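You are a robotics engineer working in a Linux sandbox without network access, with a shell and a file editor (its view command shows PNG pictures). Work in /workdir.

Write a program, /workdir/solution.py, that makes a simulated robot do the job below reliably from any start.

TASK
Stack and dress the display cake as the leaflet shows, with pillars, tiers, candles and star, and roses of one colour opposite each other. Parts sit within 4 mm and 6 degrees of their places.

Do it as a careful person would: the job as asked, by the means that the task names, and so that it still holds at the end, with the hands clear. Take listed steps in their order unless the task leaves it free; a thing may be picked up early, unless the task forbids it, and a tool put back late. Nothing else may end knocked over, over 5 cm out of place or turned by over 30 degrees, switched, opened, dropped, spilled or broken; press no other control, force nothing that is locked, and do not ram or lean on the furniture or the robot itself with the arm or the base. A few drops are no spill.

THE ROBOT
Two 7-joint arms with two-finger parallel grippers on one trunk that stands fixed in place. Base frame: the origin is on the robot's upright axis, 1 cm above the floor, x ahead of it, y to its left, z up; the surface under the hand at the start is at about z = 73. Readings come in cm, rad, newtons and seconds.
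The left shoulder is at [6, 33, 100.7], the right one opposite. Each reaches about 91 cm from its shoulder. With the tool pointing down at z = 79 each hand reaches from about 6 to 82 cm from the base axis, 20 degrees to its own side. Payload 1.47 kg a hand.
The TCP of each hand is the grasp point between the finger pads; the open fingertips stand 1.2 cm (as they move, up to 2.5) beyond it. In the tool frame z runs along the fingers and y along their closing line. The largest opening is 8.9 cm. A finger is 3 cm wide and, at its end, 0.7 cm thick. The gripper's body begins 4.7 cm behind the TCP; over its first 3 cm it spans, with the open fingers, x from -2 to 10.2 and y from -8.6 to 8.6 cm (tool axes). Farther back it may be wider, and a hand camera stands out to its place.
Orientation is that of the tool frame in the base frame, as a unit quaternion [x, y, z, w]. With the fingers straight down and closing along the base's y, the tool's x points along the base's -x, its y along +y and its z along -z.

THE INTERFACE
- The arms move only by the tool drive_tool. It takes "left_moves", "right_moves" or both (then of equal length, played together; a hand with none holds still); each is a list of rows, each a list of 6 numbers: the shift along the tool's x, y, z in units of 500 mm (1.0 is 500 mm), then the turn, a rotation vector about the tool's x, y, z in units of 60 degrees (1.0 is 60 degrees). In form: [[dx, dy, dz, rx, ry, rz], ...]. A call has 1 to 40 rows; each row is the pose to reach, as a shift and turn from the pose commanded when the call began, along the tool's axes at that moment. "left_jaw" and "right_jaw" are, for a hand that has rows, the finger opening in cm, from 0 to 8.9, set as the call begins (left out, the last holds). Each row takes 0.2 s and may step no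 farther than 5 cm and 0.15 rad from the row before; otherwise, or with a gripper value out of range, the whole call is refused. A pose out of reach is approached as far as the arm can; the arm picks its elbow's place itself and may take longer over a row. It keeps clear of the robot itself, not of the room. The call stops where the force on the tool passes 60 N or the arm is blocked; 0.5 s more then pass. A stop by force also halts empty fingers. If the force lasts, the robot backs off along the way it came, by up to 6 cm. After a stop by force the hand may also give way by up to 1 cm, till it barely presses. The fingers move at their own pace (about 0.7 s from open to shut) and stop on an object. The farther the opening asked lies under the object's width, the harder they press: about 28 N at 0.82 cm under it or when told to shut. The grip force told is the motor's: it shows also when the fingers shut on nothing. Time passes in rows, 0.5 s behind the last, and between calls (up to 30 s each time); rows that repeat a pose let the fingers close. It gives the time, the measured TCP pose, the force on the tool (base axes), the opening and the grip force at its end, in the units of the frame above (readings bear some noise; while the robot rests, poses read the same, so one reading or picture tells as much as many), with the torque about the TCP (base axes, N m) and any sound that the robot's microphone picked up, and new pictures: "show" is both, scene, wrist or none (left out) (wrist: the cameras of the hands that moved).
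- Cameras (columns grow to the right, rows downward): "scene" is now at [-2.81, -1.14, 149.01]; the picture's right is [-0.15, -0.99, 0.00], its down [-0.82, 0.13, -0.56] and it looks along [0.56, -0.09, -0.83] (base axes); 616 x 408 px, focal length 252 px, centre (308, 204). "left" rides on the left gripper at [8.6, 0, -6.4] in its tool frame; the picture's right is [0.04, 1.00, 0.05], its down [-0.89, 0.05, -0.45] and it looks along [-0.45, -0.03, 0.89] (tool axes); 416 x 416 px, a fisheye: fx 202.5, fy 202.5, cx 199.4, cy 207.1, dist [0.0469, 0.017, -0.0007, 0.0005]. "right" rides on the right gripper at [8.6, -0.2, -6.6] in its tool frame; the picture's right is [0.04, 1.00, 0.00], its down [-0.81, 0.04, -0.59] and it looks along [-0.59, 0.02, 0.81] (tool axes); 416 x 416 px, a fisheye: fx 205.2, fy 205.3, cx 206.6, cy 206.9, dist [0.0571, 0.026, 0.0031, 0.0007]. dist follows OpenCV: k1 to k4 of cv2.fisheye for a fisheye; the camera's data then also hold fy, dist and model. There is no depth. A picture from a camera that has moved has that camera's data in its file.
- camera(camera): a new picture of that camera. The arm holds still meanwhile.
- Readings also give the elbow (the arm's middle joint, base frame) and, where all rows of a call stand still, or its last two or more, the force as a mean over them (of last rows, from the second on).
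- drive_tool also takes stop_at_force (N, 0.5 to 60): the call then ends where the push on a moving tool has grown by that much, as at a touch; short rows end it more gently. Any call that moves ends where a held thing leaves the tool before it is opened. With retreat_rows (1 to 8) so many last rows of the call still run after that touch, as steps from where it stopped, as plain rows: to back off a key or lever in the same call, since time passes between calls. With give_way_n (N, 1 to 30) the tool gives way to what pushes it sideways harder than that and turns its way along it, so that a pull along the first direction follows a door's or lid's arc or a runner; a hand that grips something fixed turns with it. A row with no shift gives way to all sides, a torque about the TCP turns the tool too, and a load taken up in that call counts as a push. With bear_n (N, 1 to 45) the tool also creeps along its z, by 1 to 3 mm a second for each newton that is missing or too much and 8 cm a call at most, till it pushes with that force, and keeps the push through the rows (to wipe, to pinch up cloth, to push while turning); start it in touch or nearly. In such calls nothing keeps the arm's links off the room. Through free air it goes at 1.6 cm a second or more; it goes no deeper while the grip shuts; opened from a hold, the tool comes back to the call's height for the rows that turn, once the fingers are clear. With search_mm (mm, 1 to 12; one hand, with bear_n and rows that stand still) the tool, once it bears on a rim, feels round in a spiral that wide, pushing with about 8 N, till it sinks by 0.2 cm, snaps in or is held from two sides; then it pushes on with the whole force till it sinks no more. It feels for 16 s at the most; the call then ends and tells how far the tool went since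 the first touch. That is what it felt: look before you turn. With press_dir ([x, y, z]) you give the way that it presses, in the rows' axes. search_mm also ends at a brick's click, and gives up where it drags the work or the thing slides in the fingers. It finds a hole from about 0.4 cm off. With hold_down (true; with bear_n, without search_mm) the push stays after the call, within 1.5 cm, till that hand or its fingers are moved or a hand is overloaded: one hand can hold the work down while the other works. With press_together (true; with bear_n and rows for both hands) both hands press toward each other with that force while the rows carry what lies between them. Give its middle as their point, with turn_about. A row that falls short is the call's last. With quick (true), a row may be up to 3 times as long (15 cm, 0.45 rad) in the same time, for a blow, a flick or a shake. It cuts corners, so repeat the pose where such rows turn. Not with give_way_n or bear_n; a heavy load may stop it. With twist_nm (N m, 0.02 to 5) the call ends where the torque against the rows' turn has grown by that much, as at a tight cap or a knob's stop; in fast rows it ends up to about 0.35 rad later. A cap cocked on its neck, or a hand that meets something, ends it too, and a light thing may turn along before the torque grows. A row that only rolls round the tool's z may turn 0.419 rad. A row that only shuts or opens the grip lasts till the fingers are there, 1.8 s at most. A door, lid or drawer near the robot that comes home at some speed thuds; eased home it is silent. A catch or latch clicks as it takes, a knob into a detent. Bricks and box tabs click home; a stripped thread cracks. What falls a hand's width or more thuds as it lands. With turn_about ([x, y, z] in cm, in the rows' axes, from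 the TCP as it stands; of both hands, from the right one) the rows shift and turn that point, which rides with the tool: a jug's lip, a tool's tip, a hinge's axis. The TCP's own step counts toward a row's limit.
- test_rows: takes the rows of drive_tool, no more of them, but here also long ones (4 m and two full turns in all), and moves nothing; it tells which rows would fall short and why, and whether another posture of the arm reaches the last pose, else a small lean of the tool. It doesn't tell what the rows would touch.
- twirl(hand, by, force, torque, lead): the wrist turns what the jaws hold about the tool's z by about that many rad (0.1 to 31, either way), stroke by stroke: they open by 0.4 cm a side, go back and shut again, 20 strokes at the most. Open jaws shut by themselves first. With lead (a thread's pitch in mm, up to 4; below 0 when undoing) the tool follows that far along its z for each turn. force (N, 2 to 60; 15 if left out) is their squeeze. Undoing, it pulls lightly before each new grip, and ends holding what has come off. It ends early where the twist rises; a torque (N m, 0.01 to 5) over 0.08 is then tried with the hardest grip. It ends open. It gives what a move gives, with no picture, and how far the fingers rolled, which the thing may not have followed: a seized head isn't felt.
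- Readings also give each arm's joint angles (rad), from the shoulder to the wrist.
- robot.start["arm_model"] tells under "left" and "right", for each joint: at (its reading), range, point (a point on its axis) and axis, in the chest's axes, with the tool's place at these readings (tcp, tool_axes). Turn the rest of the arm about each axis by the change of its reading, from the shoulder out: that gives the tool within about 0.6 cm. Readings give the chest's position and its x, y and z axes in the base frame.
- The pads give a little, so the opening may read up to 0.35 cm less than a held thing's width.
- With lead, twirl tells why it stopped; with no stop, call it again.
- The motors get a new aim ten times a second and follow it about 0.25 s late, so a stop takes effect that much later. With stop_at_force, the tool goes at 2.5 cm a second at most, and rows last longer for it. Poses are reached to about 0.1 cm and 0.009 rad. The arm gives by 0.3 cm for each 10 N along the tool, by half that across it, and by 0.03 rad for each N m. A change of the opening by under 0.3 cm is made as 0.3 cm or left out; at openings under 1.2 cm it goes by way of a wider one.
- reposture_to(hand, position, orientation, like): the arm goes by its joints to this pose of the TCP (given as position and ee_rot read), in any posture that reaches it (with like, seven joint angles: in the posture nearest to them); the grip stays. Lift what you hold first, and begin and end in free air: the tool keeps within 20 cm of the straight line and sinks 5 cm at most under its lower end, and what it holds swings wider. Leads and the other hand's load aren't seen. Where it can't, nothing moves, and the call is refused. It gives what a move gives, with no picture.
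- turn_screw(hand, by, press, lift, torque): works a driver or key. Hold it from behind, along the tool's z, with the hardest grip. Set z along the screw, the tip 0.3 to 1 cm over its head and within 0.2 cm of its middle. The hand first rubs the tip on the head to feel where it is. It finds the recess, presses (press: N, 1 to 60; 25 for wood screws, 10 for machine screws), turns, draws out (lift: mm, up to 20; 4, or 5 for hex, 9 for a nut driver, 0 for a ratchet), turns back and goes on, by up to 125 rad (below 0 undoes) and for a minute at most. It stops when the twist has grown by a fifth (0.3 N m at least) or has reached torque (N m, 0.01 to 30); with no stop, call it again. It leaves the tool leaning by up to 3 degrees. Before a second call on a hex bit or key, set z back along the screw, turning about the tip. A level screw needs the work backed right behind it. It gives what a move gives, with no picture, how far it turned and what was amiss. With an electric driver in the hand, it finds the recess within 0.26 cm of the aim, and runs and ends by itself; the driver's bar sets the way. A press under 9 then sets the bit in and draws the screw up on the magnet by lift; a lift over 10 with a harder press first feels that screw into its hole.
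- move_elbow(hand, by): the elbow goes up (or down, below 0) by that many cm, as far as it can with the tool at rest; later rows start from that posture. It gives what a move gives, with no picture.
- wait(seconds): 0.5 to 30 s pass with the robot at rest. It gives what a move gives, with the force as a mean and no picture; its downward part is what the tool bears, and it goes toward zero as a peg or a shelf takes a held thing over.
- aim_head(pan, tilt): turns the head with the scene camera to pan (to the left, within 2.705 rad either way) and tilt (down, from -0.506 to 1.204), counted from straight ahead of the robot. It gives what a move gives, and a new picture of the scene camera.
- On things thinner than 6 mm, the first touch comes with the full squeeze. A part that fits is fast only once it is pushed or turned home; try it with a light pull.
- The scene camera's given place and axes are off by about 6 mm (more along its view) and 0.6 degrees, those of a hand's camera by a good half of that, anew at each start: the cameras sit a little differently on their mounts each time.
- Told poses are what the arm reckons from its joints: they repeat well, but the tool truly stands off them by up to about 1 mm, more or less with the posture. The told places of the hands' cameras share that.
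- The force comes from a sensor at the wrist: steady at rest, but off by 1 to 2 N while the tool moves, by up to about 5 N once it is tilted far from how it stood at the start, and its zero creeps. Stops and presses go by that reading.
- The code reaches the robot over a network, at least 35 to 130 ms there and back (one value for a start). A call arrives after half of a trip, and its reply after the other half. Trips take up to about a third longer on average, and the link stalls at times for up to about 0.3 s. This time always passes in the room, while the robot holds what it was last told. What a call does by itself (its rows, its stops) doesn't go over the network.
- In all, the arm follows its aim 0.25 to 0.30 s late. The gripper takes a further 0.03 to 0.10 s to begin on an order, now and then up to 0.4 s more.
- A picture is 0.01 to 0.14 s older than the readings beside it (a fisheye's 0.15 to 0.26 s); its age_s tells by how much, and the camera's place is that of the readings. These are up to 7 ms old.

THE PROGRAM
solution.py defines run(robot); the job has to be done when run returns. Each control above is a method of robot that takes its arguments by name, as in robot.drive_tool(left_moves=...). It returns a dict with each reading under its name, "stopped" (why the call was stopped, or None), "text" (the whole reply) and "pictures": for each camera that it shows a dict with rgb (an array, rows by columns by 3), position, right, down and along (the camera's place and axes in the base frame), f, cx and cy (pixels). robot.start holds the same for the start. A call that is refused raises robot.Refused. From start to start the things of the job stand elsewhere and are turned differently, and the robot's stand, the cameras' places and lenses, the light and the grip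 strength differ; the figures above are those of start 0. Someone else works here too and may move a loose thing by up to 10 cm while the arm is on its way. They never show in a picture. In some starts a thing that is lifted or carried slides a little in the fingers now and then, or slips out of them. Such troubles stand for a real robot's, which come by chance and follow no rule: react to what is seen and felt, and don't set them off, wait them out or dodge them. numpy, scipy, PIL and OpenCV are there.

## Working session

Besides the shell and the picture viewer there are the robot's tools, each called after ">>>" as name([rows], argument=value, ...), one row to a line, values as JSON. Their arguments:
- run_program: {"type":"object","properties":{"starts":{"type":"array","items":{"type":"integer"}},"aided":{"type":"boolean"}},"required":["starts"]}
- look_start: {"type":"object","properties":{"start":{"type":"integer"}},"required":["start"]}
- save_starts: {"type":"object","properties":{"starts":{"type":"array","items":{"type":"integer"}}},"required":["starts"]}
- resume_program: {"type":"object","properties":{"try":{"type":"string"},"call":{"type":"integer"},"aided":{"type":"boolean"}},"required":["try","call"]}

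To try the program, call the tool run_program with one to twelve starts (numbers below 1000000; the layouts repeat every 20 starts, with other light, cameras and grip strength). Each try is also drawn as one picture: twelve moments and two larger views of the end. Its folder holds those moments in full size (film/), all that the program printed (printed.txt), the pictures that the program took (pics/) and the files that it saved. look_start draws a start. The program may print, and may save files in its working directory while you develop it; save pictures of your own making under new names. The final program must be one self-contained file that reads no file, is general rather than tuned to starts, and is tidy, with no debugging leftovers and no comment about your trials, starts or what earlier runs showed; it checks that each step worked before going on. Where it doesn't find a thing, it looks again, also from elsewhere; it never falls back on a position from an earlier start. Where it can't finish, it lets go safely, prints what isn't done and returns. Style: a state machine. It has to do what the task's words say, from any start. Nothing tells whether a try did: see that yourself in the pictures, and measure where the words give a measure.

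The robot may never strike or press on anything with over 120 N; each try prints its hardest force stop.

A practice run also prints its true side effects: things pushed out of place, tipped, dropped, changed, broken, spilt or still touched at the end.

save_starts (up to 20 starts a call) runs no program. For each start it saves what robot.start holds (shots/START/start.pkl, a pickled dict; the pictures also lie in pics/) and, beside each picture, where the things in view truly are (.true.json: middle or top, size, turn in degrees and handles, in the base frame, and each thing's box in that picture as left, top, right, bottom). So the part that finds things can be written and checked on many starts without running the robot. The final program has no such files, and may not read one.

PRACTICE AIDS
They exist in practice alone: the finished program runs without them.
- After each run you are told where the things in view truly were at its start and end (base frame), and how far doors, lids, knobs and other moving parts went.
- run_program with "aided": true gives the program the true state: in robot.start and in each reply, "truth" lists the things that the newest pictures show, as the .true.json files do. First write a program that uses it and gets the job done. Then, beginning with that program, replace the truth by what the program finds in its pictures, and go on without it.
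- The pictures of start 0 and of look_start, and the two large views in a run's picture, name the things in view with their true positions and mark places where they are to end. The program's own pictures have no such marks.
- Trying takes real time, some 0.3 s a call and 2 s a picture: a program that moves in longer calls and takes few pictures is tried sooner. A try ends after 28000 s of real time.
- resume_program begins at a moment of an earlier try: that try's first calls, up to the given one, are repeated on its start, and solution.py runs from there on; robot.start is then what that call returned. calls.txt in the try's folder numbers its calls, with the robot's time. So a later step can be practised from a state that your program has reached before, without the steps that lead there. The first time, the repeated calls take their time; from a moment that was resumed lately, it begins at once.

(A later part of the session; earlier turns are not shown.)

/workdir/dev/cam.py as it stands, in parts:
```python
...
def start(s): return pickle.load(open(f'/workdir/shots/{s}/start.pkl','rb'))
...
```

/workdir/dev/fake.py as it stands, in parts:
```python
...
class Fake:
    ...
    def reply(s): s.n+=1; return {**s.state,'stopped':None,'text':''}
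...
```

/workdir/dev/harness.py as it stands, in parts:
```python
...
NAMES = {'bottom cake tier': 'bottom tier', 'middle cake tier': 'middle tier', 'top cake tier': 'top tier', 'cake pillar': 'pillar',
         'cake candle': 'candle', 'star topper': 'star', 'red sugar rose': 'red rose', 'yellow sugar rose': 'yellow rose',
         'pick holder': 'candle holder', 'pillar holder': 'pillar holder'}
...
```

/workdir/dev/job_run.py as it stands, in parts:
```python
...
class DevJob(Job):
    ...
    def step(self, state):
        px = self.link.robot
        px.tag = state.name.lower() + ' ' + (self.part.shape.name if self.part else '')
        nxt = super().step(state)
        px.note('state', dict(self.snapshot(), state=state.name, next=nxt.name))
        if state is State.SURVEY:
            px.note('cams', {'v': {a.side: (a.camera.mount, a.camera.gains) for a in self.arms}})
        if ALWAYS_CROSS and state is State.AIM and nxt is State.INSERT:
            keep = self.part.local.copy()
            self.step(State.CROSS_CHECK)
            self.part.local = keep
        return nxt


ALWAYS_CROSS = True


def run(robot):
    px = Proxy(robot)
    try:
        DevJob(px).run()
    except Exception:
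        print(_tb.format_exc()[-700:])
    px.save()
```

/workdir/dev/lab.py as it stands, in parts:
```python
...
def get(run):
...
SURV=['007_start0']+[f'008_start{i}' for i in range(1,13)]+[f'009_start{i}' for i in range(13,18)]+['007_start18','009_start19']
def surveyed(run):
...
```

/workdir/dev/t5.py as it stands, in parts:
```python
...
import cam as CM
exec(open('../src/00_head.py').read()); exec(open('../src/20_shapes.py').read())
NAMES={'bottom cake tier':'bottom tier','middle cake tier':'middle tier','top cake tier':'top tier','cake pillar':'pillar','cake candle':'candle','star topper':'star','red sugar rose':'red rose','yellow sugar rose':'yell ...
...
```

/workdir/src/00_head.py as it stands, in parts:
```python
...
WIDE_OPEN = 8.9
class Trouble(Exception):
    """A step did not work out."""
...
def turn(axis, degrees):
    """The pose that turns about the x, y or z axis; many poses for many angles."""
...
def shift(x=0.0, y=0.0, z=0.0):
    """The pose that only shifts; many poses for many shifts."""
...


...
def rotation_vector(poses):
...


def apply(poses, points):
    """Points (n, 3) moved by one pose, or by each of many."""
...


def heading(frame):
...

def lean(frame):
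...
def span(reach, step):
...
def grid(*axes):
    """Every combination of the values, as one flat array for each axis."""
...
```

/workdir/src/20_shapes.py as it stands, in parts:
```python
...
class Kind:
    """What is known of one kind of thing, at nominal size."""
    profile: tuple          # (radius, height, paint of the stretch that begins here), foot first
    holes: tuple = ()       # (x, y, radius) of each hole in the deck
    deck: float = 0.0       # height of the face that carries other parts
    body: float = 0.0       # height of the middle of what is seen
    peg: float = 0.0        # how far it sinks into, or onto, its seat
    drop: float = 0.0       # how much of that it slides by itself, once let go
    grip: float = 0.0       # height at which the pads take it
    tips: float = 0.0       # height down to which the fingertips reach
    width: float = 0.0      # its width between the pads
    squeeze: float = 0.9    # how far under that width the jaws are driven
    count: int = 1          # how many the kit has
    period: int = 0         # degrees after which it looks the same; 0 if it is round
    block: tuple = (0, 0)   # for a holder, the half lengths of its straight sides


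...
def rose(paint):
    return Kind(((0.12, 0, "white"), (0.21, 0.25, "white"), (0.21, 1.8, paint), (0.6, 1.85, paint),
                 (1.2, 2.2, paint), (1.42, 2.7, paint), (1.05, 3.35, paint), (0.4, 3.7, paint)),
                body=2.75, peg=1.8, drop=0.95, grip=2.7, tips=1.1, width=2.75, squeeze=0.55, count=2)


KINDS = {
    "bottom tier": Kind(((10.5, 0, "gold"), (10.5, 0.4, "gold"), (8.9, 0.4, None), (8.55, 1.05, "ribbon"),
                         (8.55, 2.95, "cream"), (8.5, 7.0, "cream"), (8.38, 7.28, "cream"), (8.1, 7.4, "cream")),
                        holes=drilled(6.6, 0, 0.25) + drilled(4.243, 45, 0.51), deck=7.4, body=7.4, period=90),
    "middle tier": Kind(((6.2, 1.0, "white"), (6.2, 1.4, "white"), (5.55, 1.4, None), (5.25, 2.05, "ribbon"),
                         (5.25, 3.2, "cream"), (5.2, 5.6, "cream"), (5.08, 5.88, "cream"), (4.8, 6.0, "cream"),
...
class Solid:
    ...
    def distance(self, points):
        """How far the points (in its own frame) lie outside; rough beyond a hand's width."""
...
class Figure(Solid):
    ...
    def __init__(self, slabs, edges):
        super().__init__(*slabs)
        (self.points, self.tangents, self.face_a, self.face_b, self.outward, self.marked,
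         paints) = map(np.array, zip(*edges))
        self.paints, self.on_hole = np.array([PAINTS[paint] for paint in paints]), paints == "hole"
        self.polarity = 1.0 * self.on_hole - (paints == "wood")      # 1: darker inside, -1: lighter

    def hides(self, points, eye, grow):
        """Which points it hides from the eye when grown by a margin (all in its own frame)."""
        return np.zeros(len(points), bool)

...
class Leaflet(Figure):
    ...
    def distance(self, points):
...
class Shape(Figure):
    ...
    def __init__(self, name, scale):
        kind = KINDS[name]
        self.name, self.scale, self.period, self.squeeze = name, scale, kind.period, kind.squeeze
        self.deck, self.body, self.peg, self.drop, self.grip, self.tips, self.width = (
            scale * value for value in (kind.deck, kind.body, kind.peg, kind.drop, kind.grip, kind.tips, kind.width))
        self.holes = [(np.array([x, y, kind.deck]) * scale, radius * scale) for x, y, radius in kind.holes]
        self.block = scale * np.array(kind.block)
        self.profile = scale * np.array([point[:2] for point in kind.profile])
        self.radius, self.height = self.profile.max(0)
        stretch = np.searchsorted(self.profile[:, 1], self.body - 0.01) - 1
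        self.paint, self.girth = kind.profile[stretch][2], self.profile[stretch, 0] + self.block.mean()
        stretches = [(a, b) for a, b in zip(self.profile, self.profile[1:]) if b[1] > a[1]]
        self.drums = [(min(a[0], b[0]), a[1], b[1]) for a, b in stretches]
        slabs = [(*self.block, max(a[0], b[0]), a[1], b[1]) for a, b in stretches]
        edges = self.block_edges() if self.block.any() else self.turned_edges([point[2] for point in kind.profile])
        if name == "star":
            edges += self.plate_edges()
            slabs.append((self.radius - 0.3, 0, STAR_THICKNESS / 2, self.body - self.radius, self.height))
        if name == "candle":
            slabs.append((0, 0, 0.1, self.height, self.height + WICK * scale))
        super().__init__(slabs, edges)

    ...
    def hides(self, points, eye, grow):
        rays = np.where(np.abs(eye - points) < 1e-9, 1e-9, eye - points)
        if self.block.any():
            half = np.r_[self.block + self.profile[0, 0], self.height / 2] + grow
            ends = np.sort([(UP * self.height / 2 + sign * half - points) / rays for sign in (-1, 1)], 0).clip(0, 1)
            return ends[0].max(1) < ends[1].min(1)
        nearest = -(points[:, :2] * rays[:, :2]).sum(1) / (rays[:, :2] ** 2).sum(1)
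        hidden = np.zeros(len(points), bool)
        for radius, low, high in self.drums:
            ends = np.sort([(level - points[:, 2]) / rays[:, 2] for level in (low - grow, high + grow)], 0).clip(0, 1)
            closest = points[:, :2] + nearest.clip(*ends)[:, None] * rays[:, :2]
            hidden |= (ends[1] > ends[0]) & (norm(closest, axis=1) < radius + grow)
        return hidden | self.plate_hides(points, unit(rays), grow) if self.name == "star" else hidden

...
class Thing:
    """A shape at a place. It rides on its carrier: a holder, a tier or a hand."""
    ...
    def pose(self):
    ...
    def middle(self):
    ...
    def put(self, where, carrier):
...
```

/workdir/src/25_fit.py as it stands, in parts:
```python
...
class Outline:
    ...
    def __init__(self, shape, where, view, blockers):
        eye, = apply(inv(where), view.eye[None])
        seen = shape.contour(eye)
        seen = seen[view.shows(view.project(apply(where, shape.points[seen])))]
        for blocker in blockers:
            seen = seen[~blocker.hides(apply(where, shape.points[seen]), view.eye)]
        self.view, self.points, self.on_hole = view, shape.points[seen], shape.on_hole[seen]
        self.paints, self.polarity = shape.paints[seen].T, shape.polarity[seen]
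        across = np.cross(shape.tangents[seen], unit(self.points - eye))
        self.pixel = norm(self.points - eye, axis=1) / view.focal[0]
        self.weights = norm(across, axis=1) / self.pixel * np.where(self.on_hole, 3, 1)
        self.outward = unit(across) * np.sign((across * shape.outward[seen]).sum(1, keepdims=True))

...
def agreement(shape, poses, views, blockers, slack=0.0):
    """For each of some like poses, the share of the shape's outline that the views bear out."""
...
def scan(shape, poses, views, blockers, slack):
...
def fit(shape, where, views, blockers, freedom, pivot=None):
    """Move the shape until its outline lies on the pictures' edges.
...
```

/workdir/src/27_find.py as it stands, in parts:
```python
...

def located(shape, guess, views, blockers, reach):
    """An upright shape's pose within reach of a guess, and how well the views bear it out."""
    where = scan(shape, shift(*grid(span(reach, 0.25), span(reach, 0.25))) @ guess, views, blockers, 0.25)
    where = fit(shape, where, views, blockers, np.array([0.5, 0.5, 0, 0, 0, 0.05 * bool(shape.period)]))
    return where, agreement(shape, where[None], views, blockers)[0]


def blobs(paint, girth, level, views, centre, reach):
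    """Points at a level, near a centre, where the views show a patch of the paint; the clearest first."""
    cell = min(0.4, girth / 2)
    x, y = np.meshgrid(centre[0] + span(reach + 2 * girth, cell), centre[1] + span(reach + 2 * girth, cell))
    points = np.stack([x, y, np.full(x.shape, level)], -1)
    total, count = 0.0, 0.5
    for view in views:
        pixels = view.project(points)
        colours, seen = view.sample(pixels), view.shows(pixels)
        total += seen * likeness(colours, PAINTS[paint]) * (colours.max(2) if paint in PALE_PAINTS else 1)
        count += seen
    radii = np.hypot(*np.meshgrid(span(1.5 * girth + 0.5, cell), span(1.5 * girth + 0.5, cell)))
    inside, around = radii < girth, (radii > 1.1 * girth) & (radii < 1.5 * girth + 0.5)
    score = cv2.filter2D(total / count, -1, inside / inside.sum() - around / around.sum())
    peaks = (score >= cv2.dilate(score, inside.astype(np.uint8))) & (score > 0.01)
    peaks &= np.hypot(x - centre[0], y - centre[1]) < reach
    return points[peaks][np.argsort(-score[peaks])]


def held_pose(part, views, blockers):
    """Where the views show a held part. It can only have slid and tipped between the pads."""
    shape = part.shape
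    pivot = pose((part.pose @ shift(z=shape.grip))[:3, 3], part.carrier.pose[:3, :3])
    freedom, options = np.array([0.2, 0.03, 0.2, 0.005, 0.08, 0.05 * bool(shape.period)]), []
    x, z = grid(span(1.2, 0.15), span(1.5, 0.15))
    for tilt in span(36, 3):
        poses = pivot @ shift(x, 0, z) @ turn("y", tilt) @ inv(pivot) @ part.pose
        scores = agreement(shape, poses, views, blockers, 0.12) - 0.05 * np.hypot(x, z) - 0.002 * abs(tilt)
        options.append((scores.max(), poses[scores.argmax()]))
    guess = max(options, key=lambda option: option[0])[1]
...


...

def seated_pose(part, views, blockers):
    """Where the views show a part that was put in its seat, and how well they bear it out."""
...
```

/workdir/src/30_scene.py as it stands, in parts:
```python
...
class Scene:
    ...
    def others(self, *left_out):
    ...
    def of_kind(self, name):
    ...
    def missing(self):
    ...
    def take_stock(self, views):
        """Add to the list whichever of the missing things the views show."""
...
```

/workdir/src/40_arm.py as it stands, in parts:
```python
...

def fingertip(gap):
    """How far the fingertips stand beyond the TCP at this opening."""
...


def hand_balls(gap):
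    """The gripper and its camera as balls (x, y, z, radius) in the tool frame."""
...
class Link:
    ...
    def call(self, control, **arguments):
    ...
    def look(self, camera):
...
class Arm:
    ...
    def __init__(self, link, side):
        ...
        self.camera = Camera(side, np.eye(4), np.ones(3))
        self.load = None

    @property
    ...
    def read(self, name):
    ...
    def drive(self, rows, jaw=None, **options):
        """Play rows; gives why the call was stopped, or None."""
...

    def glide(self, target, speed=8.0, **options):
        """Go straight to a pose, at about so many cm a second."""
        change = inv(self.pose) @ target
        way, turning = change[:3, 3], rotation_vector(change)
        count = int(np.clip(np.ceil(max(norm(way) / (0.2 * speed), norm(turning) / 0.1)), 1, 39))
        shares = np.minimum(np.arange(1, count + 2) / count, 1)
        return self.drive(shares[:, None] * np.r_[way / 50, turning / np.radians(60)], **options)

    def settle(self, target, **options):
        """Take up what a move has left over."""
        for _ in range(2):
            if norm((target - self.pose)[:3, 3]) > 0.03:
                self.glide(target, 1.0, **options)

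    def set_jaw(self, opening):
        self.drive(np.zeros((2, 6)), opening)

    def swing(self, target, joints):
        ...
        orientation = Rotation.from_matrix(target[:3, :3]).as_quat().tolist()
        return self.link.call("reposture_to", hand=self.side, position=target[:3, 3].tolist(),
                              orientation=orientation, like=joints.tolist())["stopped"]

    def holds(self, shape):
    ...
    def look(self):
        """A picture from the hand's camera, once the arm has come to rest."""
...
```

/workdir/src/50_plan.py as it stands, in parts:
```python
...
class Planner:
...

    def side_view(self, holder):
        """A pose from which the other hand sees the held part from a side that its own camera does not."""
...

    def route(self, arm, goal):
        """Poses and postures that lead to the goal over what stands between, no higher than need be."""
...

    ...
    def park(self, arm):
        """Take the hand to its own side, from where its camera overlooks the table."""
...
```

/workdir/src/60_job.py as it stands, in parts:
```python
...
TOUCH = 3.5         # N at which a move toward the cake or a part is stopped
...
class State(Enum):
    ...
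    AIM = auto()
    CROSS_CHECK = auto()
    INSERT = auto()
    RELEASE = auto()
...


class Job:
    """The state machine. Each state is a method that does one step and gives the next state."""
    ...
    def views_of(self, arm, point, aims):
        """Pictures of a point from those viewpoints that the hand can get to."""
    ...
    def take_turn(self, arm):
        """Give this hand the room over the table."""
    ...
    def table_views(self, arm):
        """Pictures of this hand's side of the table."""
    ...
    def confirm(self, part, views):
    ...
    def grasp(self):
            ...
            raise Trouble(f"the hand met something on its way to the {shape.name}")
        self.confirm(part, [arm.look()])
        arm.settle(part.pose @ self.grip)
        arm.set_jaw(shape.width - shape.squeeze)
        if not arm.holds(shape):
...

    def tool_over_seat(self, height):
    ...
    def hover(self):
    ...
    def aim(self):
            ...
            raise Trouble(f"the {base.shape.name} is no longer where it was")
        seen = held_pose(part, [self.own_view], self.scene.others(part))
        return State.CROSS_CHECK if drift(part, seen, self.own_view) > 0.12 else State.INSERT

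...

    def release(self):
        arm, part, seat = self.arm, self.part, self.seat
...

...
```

View /workdir/pics/m.png

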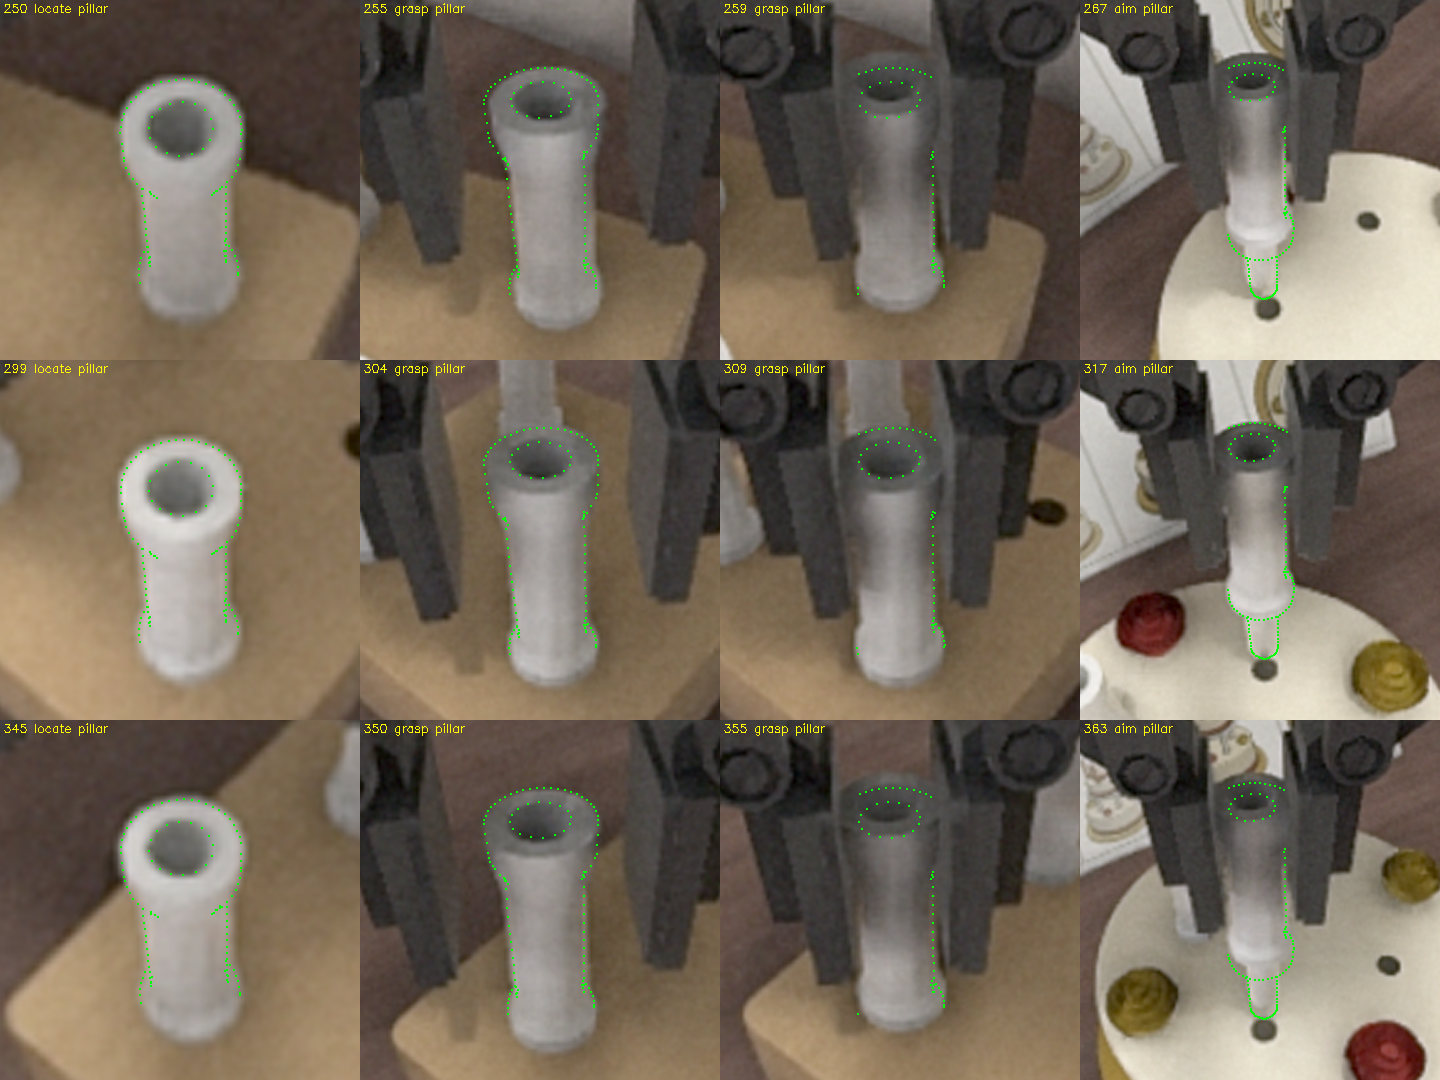

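```bash
cd /workdir && cat > dev/ed.py <<'E'
def sub(f,a,b,n=1):
    p='/workdir/'+f; s=open(p).read()
    assert s.count(a)>=1,(f,a[:60]); assert n==0 or s.count(a)==n,(f,a[:60],s.count(a))
    open(p,'w').write(s.replace(a,b))
def cut(f,a,b,new=''):
    "replace from the start of a up to (not including) b; b None = end"
    p='/workdir/'+f; s=open(p).read(); i=s.index(a); j=len(s) if b is None else s.index(b,i+1)
    open(p,'w').write(s[:i]+new+s[j:])
E
cd dev && python - <<'E'
from ed import *
f='src/20_shapes.py'
sub(f,'''            half = np.r_[self.block + self.profile[0, 0], self.height / 2] + grow
''','''            half = np.r_[self.block + self.profile[0, 0] + grow, self.height / 2 - 0.05]
''')
sub(f,'for level in (low - grow, high + grow)]','for level in (low + 0.02, high - 0.05)]')
sub(f,'when grown by a margin','when widened by a margin')
f='src/27_find.py'
cut(f,'def located(','def blobs(','''def best_fit(shape, guess, rivals, views, blockers, freedom, pivot=None):
    """The fit from a guess or, if clearly better, from a rival; and how well the views bear it out."""
    poses = [fit(shape, where, views, blockers, np.array(freedom), pivot) for where in (guess, *rivals)]
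    scores = [agreement(shape, where[None], views, blockers)[0] for where in poses]
    best = np.argmax(scores) if max(scores) > scores[0] + 0.03 else 0
    return poses[best], scores[best]


def located(shape, guess, views, blockers, reach):
    """A shape's pose within reach of a guess and at its level, and how well the views bear it out."""
    rival = scan(shape, shift(*grid(span(reach, 0.2), span(reach, 0.2))) @ guess, views, blockers, 0.2)
    freedom = (0.5, 0.5, 0, 0, 0, 0.05 * bool(shape.period or lean(guess) > 10))
    return best_fit(shape, guess, [rival], views, blockers, freedom, shift(*Thing(shape, guess).middle))


''')
cut(f,'def held_pose(','def seated_pose(','''def held_pose(part, view, blockers):
    """Where the hand's view shows the part that it holds, which may have sunk and tipped between the pads."""
    shape, tool = part.shape, part.carrier.pose
    pivot = shift(*(part.pose @ shift(z=shape.grip))[:3, 3]) @ turn("z", heading(tool @ turn("z", 90)) - 90)
    sinks, options = span(1.5, 0.1), []
    for tilt, roll in itertools.product(span(30, 1.5), span(shape.wobble, 3)):
        poses = pivot @ shift(z=sinks) @ turn("y", tilt) @ turn("x", roll) @ inv(pivot) @ part.pose
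        scores = agreement(shape, poses, [view], blockers, 0.1) - 0.05 * np.abs(sinks) - 0.002 * np.hypot(tilt, roll)
        options.append((scores.max(), poses[scores.argmax()]))
    rival = max(options, key=lambda option: option[0])[1]
    freedom = (0.01, 0.05, 0.1, 0.01 + np.radians(shape.wobble) / 2, 0.08, 0.05 * bool(shape.period))
    return best_fit(shape, part.pose, [rival], [view], blockers, freedom, pivot)


''')
f='src/20_shapes.py'
sub(f,'''    count: int = 1 ''','''    wobble: int = 0         # degrees by which it can tip toward a pad
    count: int = 1 ''')
sub(f,'drop=0.95, grip=2.7, tips=1.1, width=2.75, squeeze=0.55, count=2','drop=0.85, grip=2.7, tips=1.2, width=2.75, squeeze=0.55, wobble=15, count=2')
sub(f,'''        self.name, self.scale, self.period, self.squeeze = name, scale, kind.period, kind.squeeze
''','''        self.name, self.scale = name, scale
        self.period, self.squeeze, self.wobble = kind.period, kind.squeeze, kind.wobble
''')
sub(f,'''        self.polarity =''','''        self.worth = np.where(self.on_hole | (paints == "stem"), 3, 1)
        self.polarity =''')
sub(f,'((0.12, 0, "white"), (0.21, 0.25, "white"), (0.21, 1.8, paint)','((0.12, 0, "stem"), (0.21, 0.25, "stem"), (0.21, 1.8, paint)')
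sub('src/10_camera.py','''    "wood":''','''    "stem": (0, 999, -1, 0, 0.2, 0.45),
    "wood":''')
sub('src/25_fit.py','np.where(self.on_hole, 3, 1)','shape.worth[seen]')
f='src/40_arm.py'
cut(f,'EYE = ','def fingertip')
sub(f,'        self.load = None\n','        self.load, self.commanded = None, self.pose\n')
cut(f,'    def glide(','    def set_jaw','''    def glide(self, target, speed=8.0, **options):
        """Go straight to a pose, at about so many cm a second; gives why it was stopped, or None."""
        change = inv(self.commanded) @ target
        way, turning = change[:3, 3], rotation_vector(change)
        count = int(np.clip(np.ceil(max(norm(way) / (0.2 * speed), norm(turning) / 0.1)), 1, 39))
        shares = np.minimum(np.arange(1, count + 2) / count, 1)
        return self.arrive(target, self.drive(shares[:, None] * np.r_[way / 50, turning / np.radians(60)], **options))

    def arrive(self, target, stopped):
        """Keep track of the pose from which the next rows count."""
        self.commanded = self.pose if stopped or norm((target - self.pose)[:3, 3]) > 0.5 else target
        return stopped

''')
sub(f,'''        return self.link.call("reposture_to", hand=self.side, position=target[:3, 3].tolist(),
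                              orientation=orientation, like=joints.tolist())["stopped"]
''','''        reply = self.link.call("reposture_to", hand=self.side, position=target[:3, 3].tolist(),
                               orientation=orientation, like=joints.tolist())
        return self.arrive(target, reply["stopped"])
''')
cut('src/50_plan.py','    def side_view','    def route')
f='src/60_job.py'
sub(f,'    CROSS_CHECK = auto()\n','')
sub(f,'''        self.confirm(part, [arm.look()])
        arm.settle(part.pose @ self.grip)
''','''        self.confirm(part, [arm.look()])
        arm.glide(part.pose @ self.grip, 1.0)
''')
cut(f,'        seen = held_pose(','    def release','''        where, score = held_pose(part, self.own_view, self.scene.others(part))
        self.checked = (part.pose, score)
        part.put(where, arm)
        return State.INSERT

    def insert(self):
        arm, part, shape = self.arm, self.part, self.part.shape
        arm.glide(self.hover(), 3.0)
        lowest = (apply(self.tool_over_seat(0), hand_balls(shape.width + 0.5)[:, :3])[:, 2] - 0.38).min()
        drop = max(self.seat.pose[2, 3] + shape.peg + 0.15 - lowest, 0) if shape.drop else 0
        for height, speed in ((shape.peg + 0.35, 1.5), (shape.peg - 0.5, 0.3), (drop + 0.2, 1.0), (drop, 0.3)):
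            if arm.glide(self.tool_over_seat(max(height, drop)), speed, stop_at_force=TOUCH):
                break
        height = (inv(self.seat.pose) @ part.pose)[2, 3]
        if height > max(shape.peg - 0.6, drop + 0.2):
            arm.glide(self.hover(), 3.0)
            self.seat.failures += 1
            print("miss", shape.name, round(height - shape.peg, 2))
            if self.seat.failures > 2:
                self.troubles += 10
                raise Trouble(f"the {shape.name} does not go in")
            return State.AIM
        return State.RELEASE

''')
f='dev/job_run.py'
cut(f,'        if ALWAYS_CROSS and','def run(','''        return nxt

    def search(self):
        px, sc = self.link.robot, self.scene
        views = []
        for arm in self.arms:
            self.take_turn(arm)
            arm.set_jaw(WIDE_OPEN)
            views += self.views_of(arm, sc.cake.middle, [(2, 0, 24)] * 3) + self.table_views(arm)
        for arm in self.arms:
            self.planner.park(arm)
        self.link.look(self.head)
        for t in px.truth:
            n = NAMES.get(t['name'])
            if n in sc.missing() and all(norm(x.pose[:2, 3] - t['centre'][:2]) > 1 for x in sc.of_kind(n)):
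                print('LOST', n, t['centre'], t['tilt'])
                if t['tilt'] > 10:
                    px.tag = 'close ' + n
                    arm = self.arms[int(t['centre'][1] < 0)]
                    self.views_of(arm, t['centre'], [(2, 0, 12)] * 4) or self.views_of(arm, t['centre'], [(2, 0, 20)] * 4)
                    object.__setattr__(KINDS[n], 'count', KINDS[n].count - 1)
                    self.seats.remove(self.seat)
        sc.take_stock(views)
        return State.GIVE_UP if sc.missing() else State.CHOOSE


''')
E
cat > t20.py <<'E'
from lab import *
import cam
from fake import Fake
k=0
sc,V=surveyed(SURV[k]); job=Job(Fake(cam.start(k),None)); job.scene=job.planner.scene=sc; pl=job.planner
p=max(sc.of_kind('yellow rose'),key=lambda t:t.middle[0]); print(p.middle,[(t.shape.name,t.distance(p.middle[None]).round(1)) for t in sc.others(p) if t.distance(p.middle[None])<12],sc.wall[:2,3])
k=14
sc,V=surveyed(SURV[k]); print([t.middle for t in sc.of_kind('pillar')],sc.known_to)
E
python t20.py; cd ..; ./build.sh harness job_run
```

```text
[ 59.28 -34.86  75.93] [('candle holder', array([1.4])), ('candle', array([8.2])), ('candle', array([6.4])), ('star', array([8.1]))] [ 55.  -48.4]
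[array([31.3 , 28.78, 80.72]), array([33.32, 23.05, 80.72]), array([25.56, 26.79, 80.72]), array([27.6 , 21.05, 80.72])] 32.499424780211356
1561 solution.py
```

>>> run_program(starts=[1,2,3,4,5,7], aided=true)

```text
start 1: the program ran to its end; ended at 579 s after 329 calls; force stops 0; side effects: cake middle is still touched; picture: runs/011_start1/film.png
truly, at the start (base frame, cm): bottom cake tier middle [58.2, -5.3, 78.5], turned -91.0 degrees; cake pillar middle [41.5, 22.2, 80.0], turned -78.0 degrees; cake pillar middle [47.2, 23.1, 80.0], turned 68.0 degrees; cake pillar middle [42.5, 16.5, 80.0], turned -47.0 degrees; cake pillar middle [48.1, 17.4, 80.0], turned -58.0 degrees; yellow sugar rose middle [76.6, -25.3, 76.7], turned 45.0 degrees; red sugar rose middle [71.7, 0.3, 76.7], turned -132.0 degrees; yellow sugar rose middle [75.0, -5.9, 76.7], turned 33.0 degrees; red sugar rose middle [76.4, -31.3, 76.7], turned 26.0 degrees; middle cake tier middle [59.1, 18.0, 79.1], turned -69.0 degrees; top cake tier middle [39.8, 5.0, 77.2], turned -47.0 degrees; cake candle middle [57.9, -20.4, 79.8], turned 4.0 degrees; cake candle middle [57.9, -25.2, 79.8], turned -32.0 degrees; cake candle middle [63.7, -20.5, 79.8], turned -41.0 degrees; cake candle middle [63.6, -30.1, 79.8], turned 137.0 degrees; star topper middle [63.6, -25.3, 79.8], turned 31.0 degrees
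truly, at the end (base frame, cm): bottom cake tier middle [58.2, -5.3, 78.5], turned -91.0 degrees; cake pillar middle [55.2, -8.1, 82.9], turned 82.0 degrees; cake pillar middle [61.0, -8.2, 82.9], turned -68.0 degrees; cake pillar middle [55.4, -2.4, 82.9], turned -60.0 degrees; red sugar rose middle [58.1, -11.6, 82.1], turned -111.0 degrees; yellow sugar rose middle [51.8, -5.1, 82.1], turned 33.0 degrees; red sugar rose middle [58.2, 1.1, 82.1], turned -1.0 degrees; middle cake tier middle [57.9, -5.4, 93.0], turned -90.0 degrees; top cake tier middle [39.8, 5.0, 77.2], turned -47.0 degrees; cake candle middle [57.9, -20.4, 79.8], turned 4.0 degrees; cake candle middle [57.9, -25.2, 79.8], turned -32.0 degrees; cake candle middle [63.7, -20.5, 79.8], turned -41.0 degrees; cake candle middle [63.6, -30.1, 79.8], turned 137.0 degrees; star topper middle [63.6, -25.3, 79.8], turned 31.0 degrees; pick holder middle [57.8, -25.3, 76.2], turned -91.0 degrees; pillar holder middle [44.8, 19.7, 77.1], turned -80.0 degrees
miss middle tier -0.05
miss middle tier -0.04
miss middle tier -0.23
insert: the middle tier does not go in
Not done: middle tier, top tier, candle, candle, candle, candle, star

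start 2: the program ran to its end; ended at 240 s after 129 calls; force stops 0; side effects: cake rose is still touched; picture: runs/011_start2/film.png
truly, at the start (base frame, cm): bottom cake tier middle [57.2, -2.9, 77.9], turned -95.0 degrees; cake pillar middle [38.0, 26.9, 79.3], turned 166.0 degrees; cake pillar middle [43.7, 27.3, 79.3], turned 109.0 degrees; cake pillar middle [38.4, 21.2, 79.3], turned 75.0 degrees; cake pillar middle [44.1, 21.6, 79.3], turned 8.0 degrees; yellow sugar rose middle [37.2, -37.7, 76.1], turned 120.0 degrees; red sugar rose middle [33.4, -8.9, 76.1], turned 123.0 degrees; yellow sugar rose middle [42.5, -9.2, 76.1], turned -159.0 degrees; red sugar rose middle [59.3, -39.7, 76.1], turned -112.0 degrees; middle cake tier middle [63.6, 19.5, 78.4], turned -80.0 degrees; top cake tier middle [42.1, 3.2, 76.5], turned 155.0 degrees; cake candle middle [52.5, -19.2, 79.1], turned -40.0 degrees; cake candle middle [53.0, -23.9, 79.1], turned 136.0 degrees; cake candle middle [58.2, -18.6, 79.1], turned -80.0 degrees; cake candle middle [59.2, -28.1, 79.1], turned -87.0 degrees; star topper middle [58.7, -23.4, 79.2], turned 168.0 degrees
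truly, at the end (base frame, cm): bottom cake tier middle [57.2, -2.9, 77.9], turned -95.0 degrees; cake pillar middle [38.0, 26.9, 79.3], turned 166.0 degrees; cake pillar middle [43.7, 27.3, 79.3], turned 109.0 degrees; cake pillar middle [38.4, 21.2, 79.3], turned 75.0 degrees; cake pillar middle [44.1, 21.6, 79.3], turned 8.0 degrees; yellow sugar rose middle [37.2, -37.7, 76.1], turned 120.0 degrees; red sugar rose middle [57.6, 3.4, 84.9], turned 122.0 degrees; yellow sugar rose middle [63.5, -3.4, 81.5], turned -163.0 degrees; red sugar rose middle [59.3, -39.7, 76.1], turned -112.0 degrees; middle cake tier middle [63.6, 19.5, 78.4], turned -80.0 degrees; top cake tier middle [42.1, 3.2, 76.5], turned 155.0 degrees; cake candle middle [52.5, -19.2, 79.1], turned -40.0 degrees; cake candle middle [53.0, -23.9, 79.1], turned 136.0 degrees; cake candle middle [58.2, -18.6, 79.1], turned -80.0 degrees; cake candle middle [59.2, -28.1, 79.1], turned -87.0 degrees; star topper middle [58.7, -23.4, 79.2], turned 168.0 degrees
miss red rose -0.12
miss red rose -0.05
miss red rose -0.18
insert: the red rose does not go in
Not done: red rose, yellow rose, red rose, pillar, pillar, pillar, pillar, middle tier, top tier, candle, candle, candle, candle, star

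start 3: the program ran to its end; ended at 233 s after 114 calls; force stops 0; side effects: none; picture: runs/011_start3/film.png
truly, at the start (base frame, cm): bottom cake tier middle [52.0, -7.2, 76.6], turned -97.0 degrees; cake pillar middle [60.3, 14.3, 78.1], turned -75.0 degrees; cake pillar middle [66.1, 14.3, 78.1], turned -59.0 degrees; cake pillar middle [60.3, 8.5, 78.1], turned -74.0 degrees; cake pillar middle [66.1, 8.5, 78.1], turned -118.0 degrees; yellow sugar rose middle [65.5, -21.6, 74.9], turned 93.0 degrees; red sugar rose middle [34.9, -31.1, 74.9], turned 33.0 degrees; yellow sugar rose middle [29.6, -6.3, 74.9], turned -26.0 degrees; red sugar rose middle [41.8, -39.0, 74.9], turned 89.0 degrees; middle cake tier middle [45.8, 19.1, 77.2], turned -78.0 degrees; top cake tier middle [35.4, -17.2, 75.3], turned 179.0 degrees; cake candle middle [46.7, -22.7, 77.9], turned -61.0 degrees; cake candle middle [47.4, -27.4, 77.9], turned -19.0 degrees; cake candle middle [52.4, -21.9, 77.9], turned -146.0 degrees; cake candle middle [53.8, -31.4, 77.9], turned 163.0 degrees; star topper middle [53.1, -26.6, 77.9], turned -102.0 degrees
truly, at the end (base frame, cm): bottom cake tier middle [52.0, -7.2, 76.6], turned -97.0 degrees; cake pillar middle [60.3, 14.3, 78.1], turned -75.0 degrees; cake pillar middle [66.1, 14.3, 78.1], turned -59.0 degrees; cake pillar middle [60.3, 8.5, 78.1], turned -74.0 degrees; cake pillar middle [66.1, 8.5, 78.1], turned -118.0 degrees; yellow sugar rose middle [58.3, -8.0, 80.2], turned 97.0 degrees; red sugar rose middle [34.9, -31.1, 74.9], turned 33.0 degrees; yellow sugar rose middle [29.6, -6.3, 74.9], turned -26.0 degrees; red sugar rose middle [41.8, -39.0, 74.9], turned 89.0 degrees; middle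 cake tier middle [45.8, 19.1, 77.2], turned -78.0 degrees; top cake tier middle [35.4, -17.2, 75.3], turned 179.0 degrees; cake candle middle [46.7, -22.7, 77.9], turned -61.0 degrees; cake candle middle [47.4, -27.4, 77.9], turned -19.0 degrees; cake candle middle [52.4, -21.9, 77.9], turned -146.0 degrees; cake candle middle [53.8, -31.4, 77.9], turned 163.0 degrees; star topper middle [53.1, -26.6, 77.9], turned -102.0 degrees
locate: no clear way for the left hand
locate: no clear way for the left hand
locate: no clear way for the left hand
locate: no clear way for the left hand
locate: no clear way for the left hand
locate: no clear way for the left hand
Not done: red rose, yellow rose, red rose, pillar, pillar, pillar, pillar, middle tier, top tier, candle, candle, candle, candle, star

start 4: the program ran to its end; ended at 552 s after 347 calls; force stops 0; side effects: cake top is still touched; picture: runs/011_start4/film.png
truly, at the start (base frame, cm): bottom cake tier middle [53.3, -3.4, 76.6], turned 93.0 degrees; cake pillar middle [60.5, 22.1, 78.1], turned -78.0 degrees; cake pillar middle [66.3, 22.7, 78.1], turned 68.0 degrees; cake pillar middle [61.2, 16.4, 78.1], turned 145.0 degrees; cake pillar middle [66.9, 17.0, 78.1], turned -92.0 degrees; yellow sugar rose middle [36.2, -1.2, 74.9], turned -133.0 degrees; red sugar rose middle [62.1, -14.8, 74.9], turned 9.0 degrees; yellow sugar rose middle [42.9, -21.3, 74.9], turned 130.0 degrees; red sugar rose middle [60.0, -41.0, 74.9], turned 134.0 degrees; middle cake tier middle [46.7, 16.4, 77.2], turned -94.0 degrees; top cake tier middle [40.8, -29.9, 75.3], turned 97.0 degrees; cake candle middle [60.4, -21.4, 77.9], turned 64.0 degrees; cake candle middle [60.1, -26.2, 77.9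], turned 135.0 degrees; cake candle middle [66.2, -21.9, 77.9], turned -37.0 degrees; cake candle middle [65.4, -31.4, 77.9], turned 123.0 degrees; star topper middle [65.8, -26.6, 77.9], turned -102.0 degrees
truly, at the end (base frame, cm): bottom cake tier middle [53.3, -3.4, 76.6], turned 93.0 degrees; cake pillar middle [50.3, -0.7, 81.0], turned 30.0 degrees; yellow sugar rose middle [47.0, -3.8, 80.2], turned -138.0 degrees; red sugar rose middle [52.9, 2.9, 80.2], turned -106.0 degrees; middle cake tier middle [52.9, -4.6, 88.3], turned -89.0 degrees; top cake tier middle [53.0, -3.5, 96.2], turned 98.0 degrees; cake candle middle [60.4, -21.4, 77.9], turned 64.0 degrees; cake candle middle [60.1, -26.2, 77.9], turned 135.0 degrees; cake candle middle [66.2, -21.9, 77.9], turned -37.0 degrees; cake candle middle [65.4, -31.4, 77.9], turned 123.0 degrees; star topper middle [65.8, -26.6, 77.9], turned -102.0 degrees; candy stick middle [38.9, 41.5, 76.3], turned 38.0 degrees; pick holder middle [60.0, -26.3, 74.3], turned -95.0 degrees; pillar holder middle [63.6, 19.5, 75.2], turned -84.0 degrees; lollipop middle [45.5, 42.3, 76.8], turned -73.0 degrees; lollipop middle [46.8, 38.1, 76.8], turned -73.0 degrees
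aim: the middle tier is no longer where it was
aim: the middle tier is no longer where it was
aim: the middle tier is no longer where it was
aim: the middle tier is no longer where it was
aim: the middle tier is no longer where it was
aim: the middle tier is no longer where it was
Not done: top tier, candle, candle, candle, candle, star

start 5: the program ran to its end; ended at 518 s after 326 calls; force stops 1, the hardest at 64 N; side effects: cake middle is still touched; picture: runs/011_start5/film.png
truly, at the start (base frame, cm): bottom cake tier middle [61.1, -4.8, 78.0], turned -75.0 degrees; cake pillar middle [60.2, 17.0, 79.4], turned 61.0 degrees; cake pillar middle [66.0, 16.7, 79.4], turned -121.0 degrees; cake pillar middle [59.9, 11.2, 79.4], turned -59.0 degrees; cake pillar middle [65.7, 10.9, 79.4], turned 94.0 degrees; yellow sugar rose middle [45.4, 0.8, 76.2], turned 56.0 degrees; red sugar rose middle [55.2, -17.1, 76.2], turned -111.0 degrees; yellow sugar rose middle [83.9, -34.1, 76.2], turned 58.0 degrees; red sugar rose middle [40.3, -8.9, 76.2], turned 95.0 degrees; middle cake tier middle [45.0, 17.8, 78.5], turned -66.0 degrees; top cake tier middle [42.6, -19.4, 76.6], turned -110.0 degrees; cake candle middle [56.9, -22.7, 79.2], turned 114.0 degrees; cake candle middle [58.1, -27.4, 79.2], turned -43.0 degrees; cake candle middle [62.5, -21.3, 79.2], turned -18.0 degrees; cake candle middle [64.9, -30.6, 79.2], turned -173.0 degrees; star topper middle [63.7, -25.9, 79.2], turned 56.0 degrees
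truly, at the end (base frame, cm): bottom cake tier middle [62.0, -5.1, 78.0], turned -72.0 degrees; cake pillar middle [65.6, -7.1, 82.3], turned 32.0 degrees; cake pillar middle [63.9, -1.6, 82.3], turned -106.0 degrees; cake pillar middle [60.1, -8.8, 82.3], turned -58.0 degrees; cake pillar middle [58.3, -3.3, 82.3], turned 79.0 degrees; yellow sugar rose middle [68.0, -3.2, 81.6], turned 53.0 degrees; red sugar rose middle [60.1, 0.9, 81.6], turned -71.0 degrees; yellow sugar rose middle [56.0, -7.1, 81.6], turned 118.0 degrees; red sugar rose middle [63.9, -11.2, 81.6], turned 90.0 degrees; middle cake tier middle [61.7, -5.3, 92.2], turned -70.0 degrees; top cake tier middle [42.6, -19.4, 76.6], turned -110.0 degrees; cake candle middle [56.9, -22.7, 79.2], turned 114.0 degrees; cake candle middle [58.1, -27.4, 79.2], turned -43.0 degrees; cake candle middle [62.5, -21.3, 79.2], turned -18.0 degrees; cake candle middle [64.9, -30.6, 79.2], turned -173.0 degrees; star topper middle [63.7, -25.9, 79.2], turned 56.0 degrees
carry: the right arm was stopped: stopped (right hand): the force on the tool passed its limit at 64 N (the readings are from after the stop); the commanded pose is now the measured one
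miss middle tier 0.01
miss middle tier 0.19
miss middle tier 0.1
insert: the middle tier does not go in
Not done: middle tier, top tier, candle, candle, candle, candle, star

start 7: the program ran to its end; ended at 477 s after 252 calls; force stops 0; side effects: cake pillar is still touched; picture: runs/011_start7/film.png
truly, at the start (base frame, cm): bottom cake tier middle [50.4, -1.1, 77.8], turned -105.0 degrees; cake pillar middle [48.2, 26.6, 79.5], turned -76.0 degrees; cake pillar middle [54.1, 24.3, 79.5], turned -161.0 degrees; cake pillar middle [45.9, 20.8, 79.5], turned -106.0 degrees; cake pillar middle [51.8, 18.4, 79.5], turned 150.0 degrees; yellow sugar rose middle [53.0, -40.5, 75.9], turned -5.0 degrees; red sugar rose middle [40.2, -40.5, 75.9], turned -89.0 degrees; yellow sugar rose middle [25.3, -15.9, 75.9], turned -114.0 degrees; red sugar rose middle [32.4, -14.2, 75.9], turned -10.0 degrees; middle cake tier middle [33.3, 20.3, 78.5], turned 92.0 degrees; top cake tier middle [32.2, -24.3, 76.3], turned 6.0 degrees; cake candle middle [49.1, -18.0, 79.2], turned 130.0 degrees; cake candle middle [48.9, -23.3, 79.2], turned 28.0 degrees; cake candle middle [55.4, -18.2, 79.2], turned 125.0 degrees; cake candle middle [55.1, -28.8, 79.2], turned -23.0 degrees; star topper middle [55.3, -23.5, 79.3], turned -107.0 degrees
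truly, at the end (base frame, cm): bottom cake tier middle [50.4, -1.1, 77.8], turned -105.0 degrees; cake pillar middle [48.2, 26.6, 79.5], turned -76.0 degrees; cake pillar middle [54.0, 1.2, 88.0], turned -164.0 degrees; cake pillar middle [45.9, 20.8, 79.5], turned -106.0 degrees; cake pillar middle [51.8, 18.4, 79.5], turned 150.0 degrees; yellow sugar rose middle [43.8, 0.8, 81.8], turned 76.0 degrees; red sugar rose middle [48.6, -7.8, 81.8], turned -35.0 degrees; yellow sugar rose middle [57.2, -2.9, 81.8], turned -113.0 degrees; red sugar rose middle [28.3, -8.1, 75.9], turned 78.0 degrees; middle cake tier middle [33.3, 20.3, 78.5], turned 92.0 degrees; top cake tier middle [32.2, -24.3, 76.3], turned 6.0 degrees; cake candle middle [49.1, -18.0, 79.2], turned 130.0 degrees; cake candle middle [48.9, -23.3, 79.2], turned 28.0 degrees; cake candle middle [55.4, -18.2, 79.2], turned 125.0 degrees; cake candle middle [55.1, -28.8, 79.2], turned -23.0 degrees; star topper middle [55.3, -23.5, 79.3], turned -107.0 degrees
grasp: the red rose is no longer where it was
LOST red rose [28.3, -8.1, 75.9] 180
miss pillar -0.03
miss pillar -0.08
miss pillar -0.05
insert: the pillar does not go in
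Not done: pillar, pillar, pillar, pillar, middle tier, top tier, candle, candle, candle, candle, star
```

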